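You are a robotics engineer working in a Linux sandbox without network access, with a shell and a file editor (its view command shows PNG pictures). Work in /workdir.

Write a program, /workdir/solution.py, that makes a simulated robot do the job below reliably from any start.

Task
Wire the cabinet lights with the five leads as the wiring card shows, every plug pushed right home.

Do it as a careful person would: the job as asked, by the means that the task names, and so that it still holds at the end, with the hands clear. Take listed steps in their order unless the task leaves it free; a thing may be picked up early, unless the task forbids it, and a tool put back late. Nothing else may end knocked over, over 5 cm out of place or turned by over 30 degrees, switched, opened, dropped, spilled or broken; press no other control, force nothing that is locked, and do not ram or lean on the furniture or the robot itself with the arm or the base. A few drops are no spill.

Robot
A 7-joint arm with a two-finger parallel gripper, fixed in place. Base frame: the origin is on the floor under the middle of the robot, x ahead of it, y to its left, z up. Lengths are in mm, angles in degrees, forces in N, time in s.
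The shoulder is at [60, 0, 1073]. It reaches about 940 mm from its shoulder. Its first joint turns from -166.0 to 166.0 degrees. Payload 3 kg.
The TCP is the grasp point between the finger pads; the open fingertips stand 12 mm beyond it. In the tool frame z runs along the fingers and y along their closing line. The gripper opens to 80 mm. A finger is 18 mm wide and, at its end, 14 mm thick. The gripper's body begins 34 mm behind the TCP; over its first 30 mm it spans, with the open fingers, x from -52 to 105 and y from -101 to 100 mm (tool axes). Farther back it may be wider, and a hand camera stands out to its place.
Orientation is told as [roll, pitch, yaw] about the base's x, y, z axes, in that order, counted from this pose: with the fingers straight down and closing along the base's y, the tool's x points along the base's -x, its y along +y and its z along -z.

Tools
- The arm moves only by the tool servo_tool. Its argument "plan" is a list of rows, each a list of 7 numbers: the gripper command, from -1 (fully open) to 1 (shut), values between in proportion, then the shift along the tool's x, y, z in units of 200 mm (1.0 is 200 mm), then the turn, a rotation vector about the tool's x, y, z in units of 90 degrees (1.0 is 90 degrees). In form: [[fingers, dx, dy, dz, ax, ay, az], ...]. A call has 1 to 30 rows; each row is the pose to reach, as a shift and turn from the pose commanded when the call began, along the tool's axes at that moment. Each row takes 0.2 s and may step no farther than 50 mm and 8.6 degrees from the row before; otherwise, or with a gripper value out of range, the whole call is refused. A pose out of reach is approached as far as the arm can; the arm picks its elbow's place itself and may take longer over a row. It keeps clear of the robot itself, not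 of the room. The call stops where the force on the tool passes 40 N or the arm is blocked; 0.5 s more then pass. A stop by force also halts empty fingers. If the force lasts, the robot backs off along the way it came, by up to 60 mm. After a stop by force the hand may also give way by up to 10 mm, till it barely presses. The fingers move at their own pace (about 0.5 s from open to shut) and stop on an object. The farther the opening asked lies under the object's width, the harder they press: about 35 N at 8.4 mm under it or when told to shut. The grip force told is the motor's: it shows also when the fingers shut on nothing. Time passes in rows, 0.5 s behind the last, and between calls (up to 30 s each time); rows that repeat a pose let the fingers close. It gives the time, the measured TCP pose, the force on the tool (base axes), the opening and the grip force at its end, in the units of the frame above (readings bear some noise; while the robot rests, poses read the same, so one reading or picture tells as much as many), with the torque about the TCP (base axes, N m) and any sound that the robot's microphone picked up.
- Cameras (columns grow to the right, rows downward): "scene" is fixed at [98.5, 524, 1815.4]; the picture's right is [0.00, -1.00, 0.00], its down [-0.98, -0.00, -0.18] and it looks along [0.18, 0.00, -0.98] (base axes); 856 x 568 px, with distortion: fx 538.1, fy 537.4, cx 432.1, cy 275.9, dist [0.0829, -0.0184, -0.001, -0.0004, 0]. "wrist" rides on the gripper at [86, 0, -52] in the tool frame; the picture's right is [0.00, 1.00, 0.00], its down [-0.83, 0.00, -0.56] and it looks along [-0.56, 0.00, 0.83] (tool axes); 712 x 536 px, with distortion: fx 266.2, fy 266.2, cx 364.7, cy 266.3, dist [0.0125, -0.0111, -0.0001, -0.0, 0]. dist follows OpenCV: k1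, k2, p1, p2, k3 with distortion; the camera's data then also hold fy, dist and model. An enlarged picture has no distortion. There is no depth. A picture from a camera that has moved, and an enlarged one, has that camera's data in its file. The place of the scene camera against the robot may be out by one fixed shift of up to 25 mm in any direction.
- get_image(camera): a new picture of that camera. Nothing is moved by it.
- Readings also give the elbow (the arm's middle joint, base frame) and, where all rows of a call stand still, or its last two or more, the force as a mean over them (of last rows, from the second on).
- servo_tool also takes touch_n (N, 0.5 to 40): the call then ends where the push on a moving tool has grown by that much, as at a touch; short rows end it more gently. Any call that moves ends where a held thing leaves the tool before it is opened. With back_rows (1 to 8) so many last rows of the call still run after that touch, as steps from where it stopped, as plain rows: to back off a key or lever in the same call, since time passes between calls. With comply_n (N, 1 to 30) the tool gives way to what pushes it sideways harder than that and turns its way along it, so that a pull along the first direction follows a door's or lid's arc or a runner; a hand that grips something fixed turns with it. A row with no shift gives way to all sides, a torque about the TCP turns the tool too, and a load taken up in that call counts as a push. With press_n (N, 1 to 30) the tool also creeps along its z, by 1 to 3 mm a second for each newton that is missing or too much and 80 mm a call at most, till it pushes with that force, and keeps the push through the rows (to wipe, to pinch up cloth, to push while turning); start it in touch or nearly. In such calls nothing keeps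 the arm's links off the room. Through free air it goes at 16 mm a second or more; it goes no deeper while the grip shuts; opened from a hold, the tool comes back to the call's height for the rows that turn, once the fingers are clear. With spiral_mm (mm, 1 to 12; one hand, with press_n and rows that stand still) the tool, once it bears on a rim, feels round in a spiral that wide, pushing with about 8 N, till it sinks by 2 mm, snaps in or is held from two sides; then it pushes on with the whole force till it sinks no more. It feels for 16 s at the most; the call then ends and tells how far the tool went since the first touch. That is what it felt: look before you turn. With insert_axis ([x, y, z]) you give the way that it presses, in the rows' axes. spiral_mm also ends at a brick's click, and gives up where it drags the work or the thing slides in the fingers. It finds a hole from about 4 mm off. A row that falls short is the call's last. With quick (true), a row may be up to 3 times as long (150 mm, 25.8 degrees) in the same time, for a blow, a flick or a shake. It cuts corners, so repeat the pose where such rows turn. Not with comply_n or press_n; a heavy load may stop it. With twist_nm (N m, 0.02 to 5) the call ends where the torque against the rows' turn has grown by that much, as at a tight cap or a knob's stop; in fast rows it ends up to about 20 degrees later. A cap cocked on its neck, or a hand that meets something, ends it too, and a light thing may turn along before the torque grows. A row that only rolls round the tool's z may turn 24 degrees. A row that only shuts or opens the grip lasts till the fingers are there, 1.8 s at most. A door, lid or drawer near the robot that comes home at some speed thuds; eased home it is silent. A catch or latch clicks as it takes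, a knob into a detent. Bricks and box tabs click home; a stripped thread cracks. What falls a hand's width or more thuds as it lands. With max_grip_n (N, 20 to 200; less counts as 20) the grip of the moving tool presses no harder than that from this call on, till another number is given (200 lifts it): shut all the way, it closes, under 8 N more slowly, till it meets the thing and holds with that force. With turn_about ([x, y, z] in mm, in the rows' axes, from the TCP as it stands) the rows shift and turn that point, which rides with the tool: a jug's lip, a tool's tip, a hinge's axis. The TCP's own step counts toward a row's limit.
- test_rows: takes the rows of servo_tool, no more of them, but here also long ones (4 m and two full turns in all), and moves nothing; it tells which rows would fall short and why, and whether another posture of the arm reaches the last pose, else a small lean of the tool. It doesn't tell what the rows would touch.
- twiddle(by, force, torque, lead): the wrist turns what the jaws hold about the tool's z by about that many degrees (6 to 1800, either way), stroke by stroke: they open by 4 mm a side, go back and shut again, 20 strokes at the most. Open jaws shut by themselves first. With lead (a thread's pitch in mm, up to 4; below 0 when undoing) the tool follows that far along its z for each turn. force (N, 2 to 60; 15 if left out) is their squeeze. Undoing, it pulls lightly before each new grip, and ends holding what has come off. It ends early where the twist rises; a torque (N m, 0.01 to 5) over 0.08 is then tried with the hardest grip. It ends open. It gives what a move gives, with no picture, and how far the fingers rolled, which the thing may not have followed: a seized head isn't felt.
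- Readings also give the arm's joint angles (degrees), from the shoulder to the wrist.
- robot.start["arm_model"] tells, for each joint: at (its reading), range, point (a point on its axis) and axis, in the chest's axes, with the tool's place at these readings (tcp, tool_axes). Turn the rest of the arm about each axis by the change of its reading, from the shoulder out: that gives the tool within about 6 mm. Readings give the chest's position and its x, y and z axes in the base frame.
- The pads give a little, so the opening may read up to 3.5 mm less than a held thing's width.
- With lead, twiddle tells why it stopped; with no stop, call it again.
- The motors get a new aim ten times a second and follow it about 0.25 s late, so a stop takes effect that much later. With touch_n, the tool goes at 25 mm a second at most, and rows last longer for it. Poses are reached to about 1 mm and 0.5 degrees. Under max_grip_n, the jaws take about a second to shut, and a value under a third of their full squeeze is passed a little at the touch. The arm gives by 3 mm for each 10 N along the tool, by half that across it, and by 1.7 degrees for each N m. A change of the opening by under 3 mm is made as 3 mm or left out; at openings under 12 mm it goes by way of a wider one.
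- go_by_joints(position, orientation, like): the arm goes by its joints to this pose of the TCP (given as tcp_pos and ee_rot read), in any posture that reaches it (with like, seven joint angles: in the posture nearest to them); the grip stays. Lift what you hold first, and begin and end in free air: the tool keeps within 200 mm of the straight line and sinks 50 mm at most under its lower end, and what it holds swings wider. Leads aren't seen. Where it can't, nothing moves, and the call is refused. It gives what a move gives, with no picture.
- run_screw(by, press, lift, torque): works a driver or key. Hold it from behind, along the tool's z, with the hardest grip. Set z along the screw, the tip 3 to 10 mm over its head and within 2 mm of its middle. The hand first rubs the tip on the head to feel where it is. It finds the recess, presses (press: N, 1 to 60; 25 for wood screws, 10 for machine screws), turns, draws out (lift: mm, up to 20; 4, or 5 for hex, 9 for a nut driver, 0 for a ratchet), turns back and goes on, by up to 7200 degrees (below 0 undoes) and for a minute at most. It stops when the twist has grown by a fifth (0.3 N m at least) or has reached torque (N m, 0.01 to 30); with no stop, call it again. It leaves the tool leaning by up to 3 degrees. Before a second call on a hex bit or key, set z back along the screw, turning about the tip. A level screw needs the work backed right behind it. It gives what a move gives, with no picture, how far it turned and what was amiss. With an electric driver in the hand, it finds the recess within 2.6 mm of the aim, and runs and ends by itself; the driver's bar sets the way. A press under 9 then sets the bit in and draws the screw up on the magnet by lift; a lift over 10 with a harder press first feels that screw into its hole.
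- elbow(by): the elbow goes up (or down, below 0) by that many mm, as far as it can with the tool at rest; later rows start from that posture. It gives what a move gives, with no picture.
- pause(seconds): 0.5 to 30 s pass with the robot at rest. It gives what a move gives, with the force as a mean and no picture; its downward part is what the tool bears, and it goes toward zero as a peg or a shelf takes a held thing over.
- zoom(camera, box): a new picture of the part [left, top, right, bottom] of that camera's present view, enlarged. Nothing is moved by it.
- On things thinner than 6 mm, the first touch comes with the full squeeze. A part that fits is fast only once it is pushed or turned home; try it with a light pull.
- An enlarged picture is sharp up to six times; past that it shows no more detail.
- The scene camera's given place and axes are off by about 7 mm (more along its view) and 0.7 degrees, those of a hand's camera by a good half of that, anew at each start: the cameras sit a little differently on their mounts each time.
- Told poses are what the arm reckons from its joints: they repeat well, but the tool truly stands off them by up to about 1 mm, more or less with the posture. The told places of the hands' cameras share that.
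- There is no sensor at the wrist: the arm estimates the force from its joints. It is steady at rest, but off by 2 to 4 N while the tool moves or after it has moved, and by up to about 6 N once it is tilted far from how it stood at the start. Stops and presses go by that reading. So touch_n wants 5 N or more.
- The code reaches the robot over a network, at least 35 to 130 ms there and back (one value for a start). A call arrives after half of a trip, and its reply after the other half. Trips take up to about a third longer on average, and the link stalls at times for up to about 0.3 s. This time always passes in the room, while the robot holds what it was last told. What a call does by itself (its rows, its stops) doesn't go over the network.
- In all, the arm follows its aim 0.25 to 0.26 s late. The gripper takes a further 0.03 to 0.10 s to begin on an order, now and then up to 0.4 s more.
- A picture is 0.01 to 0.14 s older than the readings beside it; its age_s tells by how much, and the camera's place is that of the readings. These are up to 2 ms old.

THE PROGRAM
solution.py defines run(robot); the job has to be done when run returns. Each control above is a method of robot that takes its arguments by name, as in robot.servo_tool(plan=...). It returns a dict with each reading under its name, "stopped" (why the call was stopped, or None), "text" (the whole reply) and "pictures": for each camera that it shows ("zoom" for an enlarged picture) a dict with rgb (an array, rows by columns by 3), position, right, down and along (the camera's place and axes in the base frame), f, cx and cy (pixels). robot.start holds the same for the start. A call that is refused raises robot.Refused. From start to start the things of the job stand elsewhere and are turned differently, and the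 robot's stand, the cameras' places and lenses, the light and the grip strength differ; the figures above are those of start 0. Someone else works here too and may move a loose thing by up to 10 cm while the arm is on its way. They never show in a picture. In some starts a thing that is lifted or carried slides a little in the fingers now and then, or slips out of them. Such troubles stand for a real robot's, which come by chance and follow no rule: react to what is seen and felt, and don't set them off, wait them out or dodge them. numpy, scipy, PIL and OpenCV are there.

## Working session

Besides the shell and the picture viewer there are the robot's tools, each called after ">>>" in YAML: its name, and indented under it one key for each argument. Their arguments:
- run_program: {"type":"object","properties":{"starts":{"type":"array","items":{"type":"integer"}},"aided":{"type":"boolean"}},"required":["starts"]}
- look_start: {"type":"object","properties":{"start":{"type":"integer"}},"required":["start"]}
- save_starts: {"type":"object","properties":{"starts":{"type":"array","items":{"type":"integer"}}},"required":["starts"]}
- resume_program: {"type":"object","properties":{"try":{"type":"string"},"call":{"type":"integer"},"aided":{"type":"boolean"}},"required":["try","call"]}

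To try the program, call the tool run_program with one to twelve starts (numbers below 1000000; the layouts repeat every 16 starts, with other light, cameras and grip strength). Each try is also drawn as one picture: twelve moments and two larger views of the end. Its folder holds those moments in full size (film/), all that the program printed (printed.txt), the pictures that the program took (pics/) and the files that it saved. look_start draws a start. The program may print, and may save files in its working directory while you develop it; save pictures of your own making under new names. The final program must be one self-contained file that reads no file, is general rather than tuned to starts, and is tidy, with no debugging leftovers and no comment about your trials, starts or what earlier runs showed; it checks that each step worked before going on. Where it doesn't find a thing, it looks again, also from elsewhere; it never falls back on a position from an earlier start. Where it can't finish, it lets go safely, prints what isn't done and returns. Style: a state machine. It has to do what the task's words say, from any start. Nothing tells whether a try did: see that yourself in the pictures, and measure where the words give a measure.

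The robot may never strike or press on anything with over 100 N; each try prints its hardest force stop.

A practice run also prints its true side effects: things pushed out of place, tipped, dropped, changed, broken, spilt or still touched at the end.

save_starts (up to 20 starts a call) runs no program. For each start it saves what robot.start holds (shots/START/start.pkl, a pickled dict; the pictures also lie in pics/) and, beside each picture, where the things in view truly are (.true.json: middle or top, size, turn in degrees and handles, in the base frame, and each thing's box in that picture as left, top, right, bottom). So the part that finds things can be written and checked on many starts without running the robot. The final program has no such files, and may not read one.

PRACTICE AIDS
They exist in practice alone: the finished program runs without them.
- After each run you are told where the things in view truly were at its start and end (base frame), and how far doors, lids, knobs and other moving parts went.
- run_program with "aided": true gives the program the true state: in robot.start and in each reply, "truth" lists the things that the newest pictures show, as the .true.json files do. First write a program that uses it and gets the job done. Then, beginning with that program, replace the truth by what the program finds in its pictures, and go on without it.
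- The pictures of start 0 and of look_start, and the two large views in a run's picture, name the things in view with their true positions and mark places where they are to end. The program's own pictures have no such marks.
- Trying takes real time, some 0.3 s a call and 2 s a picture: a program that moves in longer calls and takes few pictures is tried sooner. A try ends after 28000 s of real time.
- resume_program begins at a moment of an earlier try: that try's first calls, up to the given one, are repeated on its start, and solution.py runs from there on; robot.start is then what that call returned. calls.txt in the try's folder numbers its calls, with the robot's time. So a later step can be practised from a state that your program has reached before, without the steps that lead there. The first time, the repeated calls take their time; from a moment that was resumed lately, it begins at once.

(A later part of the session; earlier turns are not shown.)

```bash
cd /workdir && ls && wc -l src/*.py dev/hook.py && ls runs && cat dev/brief.sh && dev/brief.sh '010*'
```

```text
build.sh
dev
pics
runs
shots
solution.py
src
start0
  158 src/10_core.py
  124 src/20_board.py
  300 src/30_plugs.py
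  123 src/40_leads.py
  174 src/50_arm.py
  202 src/60_grips.py
  248 src/70_plan.py
  386 src/80_job.py
   89 dev/hook.py
 1804 total
002_start1
003_start0
004_start0
005_start0
006_start0
008_start13
008_start14
008_start7
008_start8
009_start0
009_start14
009_start8
010_start13
010_start4
010_start7
010_start8
#!/bin/sh
for d in /workdir/runs/$1; do echo "== $(basename $d)"; grep -n "TROUBLE\|TUG\|REPAIR\|MISSED\|NOCLICK\|RELOOK\|not done\|cpu\|Traceback\|Error\|thud\|gap .* None\|gap .* inf" $d/log.txt | sed 's/the force on the tool changed by as much as was asked.*/touch/; s/  */ /g' | cut -c1-${2:-190} | head -${3:-25}; done
== 010_start13
21: depth -16.1 False F [0.7, 2.5, -0.9] MISSED 
187: TROUBLE approach Trouble('there is no room for the fingers')
196: TROUBLE approach Trouble('there is no room for the fingers')
203: TUG white [[556.0, -62.0, 0.0], [526.0, -152.0, 0.0]] c3.7
220: depth -16.4 False F [0.9, 0.6, -0.7] MISSED 
== 010_start4
112: depth 9.1 False F [0.5, 0.6, 7.7] NOCLICK
120: REPAIR press_again splitter A
124: depth 2.5 False F [0.8, 0.2, 1.0] NOCLICK
132: REPAIR press_again splitter A
235: depth 10.5 False F [1.0, -1.8, 5.7] NOCLICK
253: REPAIR press_again splitter B
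== 010_start7
21: depth -16.4 False F [1.4, 1.3, 1.8] MISSED 
198: depth 6.2 False F [-0.7, 0.4, 1.4] NOCLICK
200: gap splitter C inf
235: depth -16.4 False F [-0.4, -0.0, -0.4] MISSED 
== 010_start8
91: depth 6.2 False F [0.8, -0.8, -0.4] NOCLICK
93: gap splitter B inf
100: TUG white [[344.0, -98.0, 0.0], [374.0, -158.0, 0.0]] c3.0
242: depth -16.1 False F [-0.2, 0.8, -0.3] MISSED 
```

```bash
cd /workdir && cat src/80_job.py
```

```text
# ---------------------------------------------------------------------------- the state machine

# Places for the hand camera, in the board's frame.
FIRST_LOOKS = [(272, -230, 250), (272, -280, 330), (200, -220, 220), (340, -220, 220)]
SURVEY_LOOKS = [(290, -170, 440), (430, -140, 420), (150, -200, 420)]
# Looks at the sockets: the x that is looked at, and the look's turn, its dip and the hand's pitch.
SOCKET_LOOKS = [(60, 0, 28, -22), (80, -38, 42, -5), (250, 38, 42, -5), (270, 0, 50, 12),
                (460, -38, 42, -5), (460, 0, 28, -22), (400, 38, 42, -5)]

CRUISE = 130.0    # the TCP's height over the table while the hand is empty
CARRY = 25.0      # a carried plug's height over the sockets
HOME_GAP = 1.6    # a plug that stands out farther than this is not home
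MOST_SURVEYS = 70


def miswired(leads, seated):
    """The sockets whose plugs belong to another lead than the plug in their mate."""
    return [plug.socket for lead in leads if lead.cost < LOST for plug in lead.plugs
            if plug.socket and mate(plug.socket) in seated and lead.other(plug).socket != mate(plug.socket)]


class Job:
    """Each state does one step, checks it and returns the next state."""

    def __init__(self, robot):
        self.robot, self.arm = robot, Arm(robot)
        self.board = self.chart = self.room = None
        self.leads = []
        self.seated = {}      # socket: plug, in the order of seating
        self.checked = set()  # sockets looked at closely since anything was last moved
        self.proud = set()    # sockets whose plugs were last seen short of home
        self.balked = []      # plugs that were gone for in vain, as they lay
        self.tugged = []      # places at which cables were pinched
        self.tries = collections.Counter()
        self.plan = self.plug = self.socket = None
        self.held = self.hole = self.roll = None
        self.clicked = False

    def run(self):
        state = self.find_board
        while state:
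            try:
                state = state()
            except (Trouble, self.robot.Refused) as trouble:
                print(f'{state.__name__}: {trouble}')
                if state == self.finish:
                    return
                state = self.recover if self.may_try('recover', MOST_SURVEYS) else self.finish

    # ---- what several states share

    def may_try(self, what, most):
        self.tries[what] += 1
        return self.tries[what] <= most

    def must(self, went, what):
        if not went:
            raise Trouble(f"{what}: {self.arm.reply['stopped'] or 'the arm fell short'}")

    def fly(self, goal, width=None):
        """Takes the empty hand to a pose, over everything on the table."""
        arm, floor = self.arm, self.board.table + CRUISE
        up, over = (within_reach(pose.shifted(max(0.0, floor - pose.tcp[2]) * UP)) for pose in (arm.aim, goal))
        self.must(arm.move(up), 'rising')
        arm.travel(over, goal, grip=width and opening(width), rest=1)
        self.must(not arm.reply['stopped'], 'crossing the table')

    def come_down(self, pose, width):
        """Brings the open fingers down to a grip, feeling the last of the way."""
        arm = self.arm
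        self.checked.clear()
        self.must(arm.travel(pose.shifted(-20 * pose.axes[:, 2]), grip=opening(width), step=15), 'coming down')
        arm.settle()
        arm.move(pose, step=5, rest=1, touch_n=8)
        self.must(arm.gap(arm.measured(), pose) < 3.5, 'coming down')

    def shut(self, least, most):
        self.arm.move(grip=SHUT, rest=1)
        if not least < self.arm.width < most:
            raise Trouble(f'the fingers closed to {self.arm.width} mm')

    def look_at(self, middle, half):
        """An enlarged picture of a box about a place, with half sides along the tool's axes."""
        return self.arm.look(middle + box_corners((-np.array(half), half)) @ self.arm.aim.axes.T)

    def at_depth(self, depth):
        return seating_pose(self.board, self.held, self.hole, depth, self.roll)

    def depth(self):
        """How deep the held plug's pin is in its hole."""
        return (self.arm.measured().point(self.held.point(PIN_TIP)) - self.hole) @ self.board.axes[:, 1]

    def grip_on_plug(self):
        grip = self.room.plug_grip(self.plug, self.socket)
        if grip is None:
            raise Trouble('there is no room for the fingers')
        return grip

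    def takeable(self, plug):
        return plug.score > 0 and sum(plug.same_as(other, 6.0) for other in self.balked) < 2

    def judge_seat(self, view, socket):
        """Notes what a close view shows of a seated plug."""
        gap = seat_gap(view, self.board, self.seated[socket])
        self.checked.add(socket)
        if gap == math.inf:
            del self.seated[socket]
            self.proud.discard(socket)
        elif gap is not None:
            self.seated[socket] = seated_plug(self.board, self.seated[socket].colour, socket, max(gap, 0.0) * (gap > HOME_GAP))
            (self.proud.add if gap > HOME_GAP else self.proud.discard)(socket)

    # ---- finding things

    def find_board(self):
        """Finds the board in the scene picture, then its row of sockets from nearer."""
        arm, robot = self.arm, self.robot
        if not self.may_try('board', len(FIRST_LOOKS)):
            return self.finish
        count = self.tries['board']
        pictures = [robot.start['pictures']['scene']]
        if count > 1:
            aside = SHOULDER + 350 * level(heading(arm.aim.tcp - SHOULDER) + 20 * count * (-1) ** count) + 80 * UP
            arm.travel(Pose([*arm.aim.tcp[:2], aside[2]], arm.aim.yaw), arm.eye_at(aside, heading(aside - SHOULDER), -35), rest=1)
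            pictures = [robot.get_image(camera=name)['pictures'][name] for name in ('scene', 'wrist')]
        rough, score = max((spot_board(View(picture)) for picture in pictures), key=lambda found: found[1])
        if score < 0.15:
            raise Trouble('the board is not in sight')
        pose = arm.eye_at(rough.world(FIRST_LOOKS[count - 1]), rough.yaw, 0)
        self.must(arm.travel(pose.shifted(max(0.0, arm.aim.tcp[2] - pose.tcp[2]) * UP), pose, rest=1), 'going to the board')
        first = arm.look(rough.world(box_corners(((-100, 0, -70), (645, 0, 70)))))
        board = match_sockets(first, rough)
        if board is None:
            raise Trouble('the sockets are not in sight')
        pictures = [first.picture]
        for x, side, dip, pitch in SOCKET_LOOKS:
            eye = board.world([x, 0, 0]) - 190 * frame(board.yaw + side, dip)[:, 0]
            arm.travel(arm.eye_at(eye, board.yaw + side, pitch), rest=1)
            pictures.append(arm.look(board.world(box_corners(((max(x - 100, -25), 0, -30), (min(x + 100, 570), 0, 30))))).picture)
        board, fix, miss = adjust(pictures, board)
        if miss > 0.7:
            raise Trouble('the views of the sockets disagree')
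        self.board, arm.fix = board, fix
        return self.survey

    def survey(self):
        """Maps the leads from above; where that leaves doubts, from other places too."""
        board, arm = self.board, self.arm
        if not self.may_try('survey', MOST_SURVEYS):
            return self.finish
        results = []
        for eye in SURVEY_LOOKS:
            self.fly(arm.eye_at(board.world(eye), board.yaw, 18))
            views = [arm.look(board.world(box_corners(((left, -320, TABLE_Z), (right, 130, TABLE_Z)))))
                     for left, right in ((-300, eye[0] + 10), (eye[0] - 10, 860))]
            chart = Map(views, board, (-300, -310), (860, 140), 1.0)
            leads = find_leads(chart, list(self.seated.values()), self.leads)
            doubt = (sum(max(0.0, lead.cost - 25) for lead in leads if lead.loose) + LOST * abs(len(WIRING) - len(leads))
                     + 30 * bool(miswired(leads, self.seated)))
            results.append((doubt, chart, leads))
            if doubt < 8:
                break
        _, self.chart, self.leads = min(results, key=lambda result: result[0])
        self.room = Room(board, self.seated, self.leads)
        return self.choose

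    def inspect(self):
        """Looks closely at a seated plug and its neighbours."""
        near = [name for name in self.seated if 0 <= SOCKETS[name] - SOCKETS[self.socket] <= 80]
        middle = np.mean([self.seated[name].middle for name in near], axis=0)
        self.fly(within_reach(Pose(middle + 55 * UP, wrist_yaw(self.board.yaw, middle))))
        view = self.look_at(middle, (30, 58, 10))
        for name in near:
            self.judge_seat(view, name)
        return self.choose if all(name in self.seated for name in near) else self.survey

    def choose(self):
        """Decides what is next: a seat to put right, a lead to finish, one to begin, or a plug to pull clear."""
        done = len(self.seated) == len(SOCKETS)
        for self.socket in SOCKETS:
            if self.socket in self.proud and self.may_try(('press', self.socket), 3):
                return self.press_again
            if self.socket in set(self.seated) - self.checked and (done or not self.chart.shows(self.seated[self.socket])):
                return self.inspect
        wrong = miswired(self.leads, self.seated)
        for self.socket in reversed(self.seated):
            if self.socket in wrong and self.may_try('unplug', 3):
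                return self.unplug

        begun = [lead for lead in self.leads if len(lead.loose) == 1 and mate(lead.other(lead.loose[0]).socket) not in self.seated]
        fresh = [lead for lead in self.leads if len(lead.loose) == 2]
        for leads, plan_step in ((begun, self.finishing_step), (fresh, self.beginning_step)):
            steps = [step for step in map(plan_step, leads) if step]
            if steps:
                self.plan = min(steps, key=lambda step: step.cost)
                self.plug, self.socket = self.plan.plug, self.plan.socket
                return self.approach
            tugs = [tug for lead in leads for plug in lead.loose
                    for tug in [best_tug(self.room, self.chart, lead, plug, self.tugged)] if tug]
            if tugs and self.may_try(('tug', len(self.seated), leads is begun), 6):
                self.plan = min(tugs, key=lambda tug: tug.cost)
                return self.tug
        return self.survey if not done and self.may_try('look again', 2) else self.finish

    def finishing_step(self, lead):
        return self.takeable(lead.loose[0]) and second_step(self.room, lead)

    def beginning_step(self, lead):
        free = [name for colour, *pair in WIRING for name in pair if colour == lead.colour and not set(pair) & set(self.seated)]
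        return lead.cost < LOST and first_step(self.room, lead, filter(self.takeable, lead.plugs), free)

    # ---- one plug into one socket

    def approach(self):
        """Finds the plug again from two heights, and comes to rest right over it."""
        colour = self.plug.colour
        self.balked.append(self.plug)
        grip = self.grip_on_plug()
        self.fly(within_reach(grip.pose.shifted(95 * UP)), grip.width)
        view = self.look_at(self.plug.middle, (50, 50, 10))
        x, y, _ = self.board.local(self.plug.middle)
        near = Map([view], self.board, (x - 65, y - 65), (x + 65, y + 65), 0.5).plugs(colour, self.seated.values(), 3)
        found = [plug for pair in near for plug in pair if plug.score > pair[0].score - 0.15 and plug.same_as(self.plug, 14.0)]
        if not found:
            raise Trouble('the plug is not where it was')
        edges = [Edges(view, colour, self.plug.middle)]
        self.plug = fit_plug(edges, found[0], (2, 2, 2, 8, 6, 6), (2.5, 2, 1.5, 1, 0.7))
        grip = self.grip_on_plug()
        self.must(self.arm.travel(within_reach(grip.pose.shifted(40 * UP)), grip=opening(grip.width), rest=1), 'hovering')
        edges.append(Edges(self.look_at(self.plug.middle, (32, 22, 10)), colour, self.plug.middle))
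        self.plug = fit_plug(edges, self.plug, (3, 3, 4, 15, 10, 6), (2.5, 2, 1.5, 1, 0.7))
        if fit_plug(edges[1:], self.plug, (1, 1, 1, 3, 3, 3), (0.7,)).score < 0.35:
            raise Trouble('the plug is not where it was')
        return self.pick

    def pick(self):
        grip = self.grip_on_plug()
        self.come_down(grip.pose, grip.width)
        self.shut(10.5, 15.0)
        self.held = in_hand(self.plug, self.arm.measured())
        return self.carry

    def carry(self):
        """Takes the plug along its route, low over the table, to just before its socket."""
        arm, board = self.arm, self.board
        self.hole, self.roll = board.socket(self.socket), self.room.seating_roll(self.held, self.socket) or 0
        tail, stage = self.held.point(TAIL), self.at_depth(STAGE)
        poses = [within_reach(arm.aim.toward(stage, share, tail).placing(tail, board.world([x, y, CARRY])))
                 for x, y, share in self.plan.route[1:]]
        self.must(arm.move(*poses, stage, step=20, swing=6, pivot=tail, rest=1, touch_n=12), 'carrying')
        self.tries['push'] = 0
        return self.align

    def align(self):
        """Looks how the plug sits in the fingers now, and where its hole is."""
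        if self.arm.width < 10.5:
            raise Trouble('the plug has left the fingers')
        here = self.arm.measured()
        view = self.look_at(here.point(self.held.middle + [-8, 0, 0]), (40, 14, 12))
        seen = fit_held(view, self.held, here)
        if seen.score > 0.55:
            self.held = seen
        self.roll = self.room.seating_roll(self.held, self.socket)
        if self.roll is None:
            raise Trouble('the plug sits too badly in the fingers')
        hole = spot_socket(view, self.board, self.socket, 3.0)
        if hole is not None:
            self.hole = hole
        return self.enter

    def enter(self):
        """Feels the pin into its hole."""
        arm = self.arm
        self.must(arm.move(self.at_depth(STAGE + 3), self.at_depth(-5.0), step=6, rest=1, touch_n=8), 'nearing the socket')
        arm.settle()
        arm.move(self.at_depth(6.0), step=1.5, touch_n=9)
        self.clicked = 'snap' in arm.heard
        if self.depth() < 1.5 and self.tries['push']:
            way = [float(v) for v in self.board.axes[:, 1] @ arm.aim.axes]
            arm.move(rest=2, press_n=12, spiral_mm=4, insert_axis=way)
            self.clicked = 'snap' in arm.heard
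            arm.settle()
            self.hole = arm.aim.point(self.held.point(PIN_TIP)) - self.depth() * self.board.axes[:, 1]
        if self.depth() >= 1.5:
            return self.push
        arm.travel(self.at_depth(STAGE), step=6, rest=1)
        if not self.may_try('push', 2):
            raise Trouble('the pin does not find its hole')
        return self.align

    def push(self):
        """Pushes the plug home, harder if it has not clicked."""
        arm = self.arm
        arm.move(self.at_depth(PIN_LENGTH + 10.0), step=1.5, touch_n=28)
        self.clicked |= 'snap' in arm.heard
        if not self.clicked:
            arm.move(self.at_depth(self.depth() + 11.5), step=1.0, rest=2)
            self.clicked = 'snap' in arm.heard
        arm.move(arm.measured().shifted(-0.5 * self.board.axes[:, 1]), rest=1)
        self.seated[self.socket] = seated_plug(self.board, self.held.colour, self.socket)
        return self.release

    def release(self):
        """Lets go, rises and looks whether the plug is home."""
        arm = self.arm
        self.held = None
        if not self.clicked and self.tries['press', self.socket] == 0:
            self.proud.add(self.socket)
        arm.move(grip=opening(SNUG + 1), rest=1)
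        arm.travel(within_reach(arm.aim.shifted(-32 * arm.aim.axes[:, 2])), step=12, rest=1)
        self.judge_seat(self.look_at(self.seated[self.socket].middle, (32, 22, 10)), self.socket)
        return self.survey

    # ---- putting things right

    def take_seated(self):
        plug = self.seated[self.socket]
        self.hole = self.board.socket(self.socket)
        held, self.roll = self.room.seated_grip(plug)
        pose = seating_pose(self.board, held, plug.point(PIN_TIP), 0.0, self.roll)
        self.fly(pose.shifted(-40 * pose.axes[:, 2]), SNUG + 1)
        self.come_down(pose, SNUG + 1)
        self.shut(10.5, 15.0)
        self.held, self.clicked = held, False

    def press_again(self):
        self.take_seated()
        self.proud.discard(self.socket)
        return self.push

    def unplug(self):
        """Draws a plug out of the wrong socket."""
        self.take_seated()
        self.arm.move(self.at_depth(STAGE), step=2.0, rest=1)
        if self.depth() < 0:
            del self.seated[self.socket]
        return self.recover

    def tug(self):
        """Pinches a cable and pulls its plug into the open."""
        arm, tug = self.arm, self.plan
        self.tugged.append(tug.point)
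        grip = self.room.cable_grip(tug.point, tug.yaw)
        self.fly(within_reach(grip.pose.shifted(45 * UP)), grip.width)
        found = spot_cable(self.look_at(tug.point, (20, 24, 5)), tug.colour, tug.point, grip.pose.yaw)
        grip = found and self.room.cable_grip(*found)
        if not grip:
            raise Trouble('the cable is not where it was')
        self.come_down(grip.pose, grip.width)
        self.shut(0.8, 6.0)
        x, y, spin = tug.route[-1]
        place = self.board.world([x, y, TABLE_Z + 3.0])
        end = within_reach(Pose(place + FINGERTIP, within_wrist(arm.aim.yaw + spin, place)))
        arm.move(arm.aim.shifted(8 * UP), end.shifted(6 * UP), end, step=15, swing=6, touch_n=9)
        arm.move(grip=opening(grip.width), rest=1)
        return self.survey

    def recover(self):
        """Lays down whatever the fingers hold, clear of the sockets, and opens them."""
        arm = self.arm
        arm.settle()
        if self.held is not None and arm.width > 8 and self.socket not in self.seated:
            _, y, z = self.board.local(in_room(self.held, arm.aim).middle)
            out = arm.aim.shifted(min(0.0, OPEN_Y[1] - y) * self.board.axes[:, 1])
            arm.move(out, step=10, touch_n=10)
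            arm.move(arm.aim.shifted(min(0.0, TABLE_Z + BODY_HALF[2] + 2.0 - z) * UP), step=10, touch_n=8)
        self.held = None
        if arm.grip == SHUT:
            arm.move(grip=opening(max(SNUG + 1, arm.width + 5)), rest=1)
        return self.survey if self.board else self.find_board

    def finish(self):
        """Tells what is not done, and takes the hand clear."""
        wrong = miswired(self.leads, self.seated)
        for name in SOCKETS:
            if name not in self.seated or name in self.proud or name in wrong:
                print(f"not done: {name} has {'no plug' if name not in self.seated else 'the wrong lead' if name in wrong else 'a plug that is not home'}")
        self.recover()
        if self.board:
            self.fly(self.arm.eye_at(self.board.world(SURVEY_LOOKS[0]), self.board.yaw, 18))


def run(robot):
    Job(robot).run()
```

```bash
cd /workdir && cat src/10_core.py src/20_board.py
```

```text
"""Wire the cabinet lights: red, blue and three white leads, as the wiring card shows."""
import collections
import itertools
import math

import cv2
import numpy as np
from scipy import ndimage
from scipy.optimize import least_squares
from scipy.spatial import cKDTree
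from scipy.spatial.transform import Rotation

UP = np.array([0.0, 0.0, 1.0])
FINGERS_DOWN = np.diag([-1.0, 1.0, -1.0])
SHOULDER = np.array([60.0, 0.0, 1073.0])

# The kit, in the board's frame: the origin is the driver's socket, x runs along the row of
# sockets, y into the sockets and z up.
SOCKETS = {'driver OUT': 0.0, 'dimmer IN': 80.0, 'dimmer OUT': 120.0, 'splitter IN': 193.0,
           'splitter A': 231.0, 'splitter B': 269.0, 'splitter C': 307.0,
           'light A': 385.0, 'light B': 465.0, 'light C': 545.0}
WIRING = [('red', 'driver OUT', 'dimmer IN'), ('blue', 'dimmer OUT', 'splitter IN'),
          ('white', 'splitter A', 'light A'), ('white', 'splitter B', 'light B'),
          ('white', 'splitter C', 'light C')]
TABLE_Z = -33.0
BOARD_BOX = ((-125.0, -2.0, TABLE_Z), (615.0, 148.0, -15.0))
MODULE_BOXES = [((-90.0, 0.0, -15.0), (30.0, 50.0, 15.0)), ((60.0, 0.0, -15.0), (140.0, 50.0, 15.0)),
                ((170.0, 0.0, -15.0), (330.0, 50.0, 15.0))]
for _x in (385.0, 465.0, 545.0):
    MODULE_BOXES += [((_x - 15, 0.0, -15.0), (_x + 15, 28.0, 15.0)),
                     ((_x - 35, 24.0, -15.0), (_x + 35, 93.0, 18.0))]
BENCH_HEIGHT = 740.0  # only aims the first look; the sockets then give the true height


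class Trouble(Exception):
    """A step did not work out."""


# ---------------------------------------------------------------------------------- geometry

def unit(v):
    return v / max(np.linalg.norm(v), 1e-9)


def wrap(degrees):
    return (degrees + 180.0) % 360.0 - 180.0


def heading(v):
    return math.degrees(math.atan2(v[1], v[0]))


def level(degrees):
    """The level unit vector with this heading."""
    return np.array([math.cos(math.radians(degrees)), math.sin(math.radians(degrees)), 0.0])


def turn(vector):
    return Rotation.from_rotvec(vector, degrees=True).as_matrix()


def turn_between(a, b):
    """The rotation vector, in a's own axes and in degrees, that takes frame a to frame b."""
    return Rotation.from_matrix(a.T @ b).as_rotvec(degrees=True)


def frame(yaw, pitch=0.0, roll=0.0):
    """Axes whose x has this heading and dips by pitch."""
    return Rotation.from_euler('xyz', [roll, pitch, yaw], degrees=True).as_matrix()


def box_corners(box):
    return np.array(list(itertools.product(*zip(*box))), float)


class Board:
    """The board's frame in the robot's base frame."""

    def __init__(self, origin, yaw):
        self.origin = np.array(origin, float)
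        self.yaw = yaw  # heading of the way into the sockets
        self.axes = frame(yaw - 90.0)

    def world(self, points):
        return self.origin + np.asarray(points, float) @ self.axes.T

    def local(self, points):
        return (np.asarray(points, float) - self.origin) @ self.axes

    def socket(self, name):
        return self.world([SOCKETS[name], 0.0, 0.0])

    @property
    def table(self):
        return self.origin[2] + TABLE_Z


class View:
    """A picture with its camera; fix corrects the camera's told place and axes."""

    def __init__(self, picture, fix=None):
        self.picture = picture
        self.rgb = picture['rgb']
        left, _, right = np.linalg.svd(np.array([picture['right'], picture['down'], picture['along']], float))
        self.axes = left @ right
        self.eye = np.array(picture['position'], float)
        if fix is not None:
            self.eye = self.eye + fix[:3] @ self.axes
            self.axes = turn(fix[3:]) @ self.axes
        self.f = picture['f']
        self.matrix = np.array([[self.f, 0, picture['cx']], [0, picture.get('fy') or self.f, picture['cy']], [0, 0, 1]])
        dist = picture.get('dist')
        self.dist = np.zeros(5) if dist is None else np.array(dist, float)

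    def project(self, points):
        c = (np.asarray(points, float) - self.eye) @ self.axes.T
        depth = np.maximum(c[..., 2], 1e-3)
        x, y = c[..., 0] / depth, c[..., 1] / depth
        if self.dist.any():
            k1, k2, p1, p2, k3 = self.dist
            r2 = np.minimum(x * x + y * y, 4.0)
            gain = 1 + r2 * (k1 + r2 * (k2 + r2 * k3))
            x, y = (x * gain + 2 * p1 * x * y + p2 * (r2 + 2 * x * x),
                    y * gain + p1 * (r2 + 2 * y * y) + 2 * p2 * x * y)
        k = self.matrix
        return np.stack([k[0, 0] * x + k[0, 2], k[1, 1] * y + k[1, 2]], -1)

    def rays(self, pixels):
        flat = cv2.undistortPoints(np.asarray(pixels, float).reshape(-1, 1, 2), self.matrix, self.dist)[:, 0]
        rays = np.c_[flat, np.ones(len(flat))] @ self.axes
        return (rays / np.linalg.norm(rays, axis=1, keepdims=True)).reshape(np.shape(pixels)[:-1] + (3,))

    def mm_per_pixel(self, point):
        return ((point - self.eye) @ self.axes[2]) / self.f

    def inside(self, pixels, margin=1):
        rows, cols = self.rgb.shape[:2]
        return ((pixels[..., 0] >= margin) & (pixels[..., 0] <= cols - 1 - margin)
                & (pixels[..., 1] >= margin) & (pixels[..., 1] <= rows - 1 - margin))

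    def resample(self, points):
        """The colours seen at a grid of points, and which of the points are in the picture."""
        pixels = np.clip(self.project(points), -1e4, 1e4).astype(np.float32)
        colours = cv2.remap(self.rgb.astype(np.float32), pixels[..., 0], pixels[..., 1], cv2.INTER_LINEAR,
                            borderMode=cv2.BORDER_REPLICATE)
        return colours, self.inside(pixels)


def plane_grid(origin, across, down, xs, ys):
    return origin + xs[None, :, None] * across + ys[:, None, None] * down


def local_peaks(score, size, floor):
    """Row and column of each local maximum over floor, the highest first."""
    rows, cols = np.nonzero((score == ndimage.maximum_filter(score, size)) & (score > floor))
    order = np.argsort(-score[rows, cols])
    return list(zip(rows[order], cols[order]))


# ------------------------------------------------------------------------- finding the board

def spot_board(view):
    """The board's rough place, from its green outline, and how well that fits."""
    step = 5.0
    xs, ys = np.arange(-900, 1500, step), np.arange(-1400, 1400, step)
    top = BENCH_HEIGHT - TABLE_Z + BOARD_BOX[1][2]
    colours, seen = view.resample(plane_grid(top * UP, level(0), level(90), xs, ys))
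    if not seen.any():
        return None, 0.0
    red, green, blue = np.moveaxis(cv2.GaussianBlur(colours, (0, 0), 0.8), -1, 0)
    tint = (green - (red + blue) / 2) / ((red + green + blue) / 3 + 15)
    tint = (np.clip((tint - np.median(tint[seen])) / 0.06, 0, 1) * seen).astype(np.float32)
    reach = np.arange(-420, 421, step)
    middle = np.mean(BOARD_BOX, axis=0)
    near = np.hypot(*np.meshgrid(xs - SHOULDER[0], ys - SHOULDER[1])) < 1000
    best = (0.0, None)
    for yaw in range(-180, 180, 3):
        local = plane_grid(np.zeros(3), level(0), level(90), reach, reach) @ frame(yaw - 90.0) + middle

        def within(box, margin=0.0):
            return np.all((local[..., :2] > np.array(box[0][:2]) - margin)
                          & (local[..., :2] < np.array(box[1][:2]) + margin), -1)

        paint = within(BOARD_BOX) & ~np.any([within(box) for box in MODULE_BOXES], 0)
        rest = within(BOARD_BOX, 35.0) & ~paint
        kernel = (paint / paint.sum() - rest / rest.sum()).astype(np.float32)
        score = cv2.filter2D(tint, -1, kernel, borderType=cv2.BORDER_CONSTANT)
        facing = np.add.outer((ys - SHOULDER[1]) * level(yaw)[1], (xs - SHOULDER[0]) * level(yaw)[0]) > 150
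        score = score * (near & facing)
        row, col = np.unravel_index(score.argmax(), score.shape)
        if score[row, col] > best[0]:
            origin = np.array([xs[col], ys[row], 0.0]) - frame(yaw - 90.0) @ middle
            origin[2] = BENCH_HEIGHT - TABLE_Z
            best = (float(score[row, col]), Board(origin, float(yaw)))
    return best[1], best[0]


def dark_spots(view, board, xs, zs, floor=0.22):
    """Round dark spots on the plane of the sockets, the clearest first, as points on that plane."""
    step = xs[1] - xs[0]
    colours, seen = view.resample(plane_grid(board.origin, board.axes[:, 0], UP, xs, zs))
    shade = np.log(colours.mean(2) + 8)
    x, z = np.meshgrid(*[np.arange(-6.5, 6.51, step)] * 2)
    radius, angle = np.hypot(x, z), np.arctan2(z, x)

    def mean_over(mask):
        return cv2.filter2D(shade, -1, (mask / mask.sum()).astype(np.float32))

    rim = (radius > 4) & (radius < 6.2)
    sides = np.array([mean_over(rim & (np.cos(angle - k * np.pi / 3) > 0.85)) for k in range(6)])
    sides -= mean_over(radius < 2.9)
    score, weakest = sides.mean(0), sides.min(0)
    seen = ndimage.minimum_filter(seen, int(12 / step), mode='constant')
    spots = []
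    for i, j in local_peaks(score, int(6 / step), floor):
        if seen[i, j] and weakest[i, j] > max(floor, 0.5 * score[i, j]):
            fine = [(a - c) / min(2 * (a - 2 * b + c), -1e-9) for a, b, c in (score[i, j - 1:j + 2], score[i - 1:i + 2, j])]
            spots.append(board.world([xs[j] + fine[0] * step, 0.0, zs[i] + fine[1] * step]))
    return spots


def spot_socket(view, board, name, within):
    """Where the view shows this socket's hole on the plane of the sockets, or None."""
    span = np.arange(-within - 7, within + 7.01, 0.25)
    expected = board.socket(name)
    spots = [p for p in dark_spots(view, board, SOCKETS[name] + span, span) if np.linalg.norm(p - expected) < within]
    return spots[0] if spots else None


def match_sockets(view, rough):
    """The board's place from the pattern of its holes in one view, or None."""
    spots = dark_spots(view, rough, np.arange(-130, 680, 0.5), np.arange(-90, 90, 0.5))[:60]
    if len(spots) < 6:
        return None
    spots = np.array(spots)
    pixels, along = view.project(spots), rough.local(spots)[:, 0]
    rays = spots - view.eye
    rays /= -rays[:, 2:]
    offsets = np.array(list(SOCKETS.values()))
    row = offsets[:, None] * np.array([1.0, 0.0, 0.0])
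    tree, best = cKDTree(pixels), (0.0, None)
    for a, b in itertools.combinations(offsets, 2):
        if b - a < 220:
            continue
        for i, j in itertools.product(np.nonzero(abs(along - a) < 90)[0], np.nonzero(abs(along - b) < 90)[0]):
            span = rays[j] - rays[i]
            drop = (b - a) / max(np.linalg.norm(span), 1e-6)
            board = Board(view.eye + rays[i] * drop - a * unit(span), heading(span) + 90.0)
            if abs(wrap(board.yaw - rough.yaw)) < 12 and np.linalg.norm(board.origin - rough.origin) < 150:
                miss = tree.query(view.project(board.world(row)))[0] * view.mm_per_pixel(board.world(row[5]))
                score = np.clip(1 - (miss / 3.0) ** 2, 0, None).sum()
                if score > best[0]:
                    best = (score, board)
    return best[1] if best[0] > 6.5 else None


def adjust(pictures, board):
    """The board's place and the hand camera's correction that fit the holes in all the pictures."""
    fix = np.zeros(6)
    for within in (13.0, 4.0):
        sightings = []
        for picture in pictures:
            view = View(picture, fix)
            found = {name: spot_socket(view, board, name, within) for name in SOCKETS
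                     if unit(board.socket(name) - view.eye) @ board.axes[:, 1] > 0.45}
            found = {name: spot for name, spot in found.items() if spot is not None}
            if found:
                spots = np.array(list(found.values()))
                sightings.append((picture, [[SOCKETS[name], 0, 0] for name in found], view.project(spots),
                                  view.mm_per_pixel(spots)[:, None]))
        if len(sightings) < 4:
            raise Trouble('too few views show the sockets')

        def misses(x):
            trial = Board(x[:3], x[3])
            return np.concatenate([((View(picture, x[4:]).project(trial.world(local)) - pixels) * scale).ravel()
                                   for picture, local, pixels, scale in sightings] + [x[4:7] / 15, x[7:] / 3])

        result = least_squares(misses, np.r_[board.origin, board.yaw, fix], loss='cauchy', f_scale=0.7 if within < 5 else 2.0)
        board, fix = Board(result.x[:3], result.x[3]), result.x[4:]
    return board, fix, float(np.percentile(abs(result.fun), 80))
```

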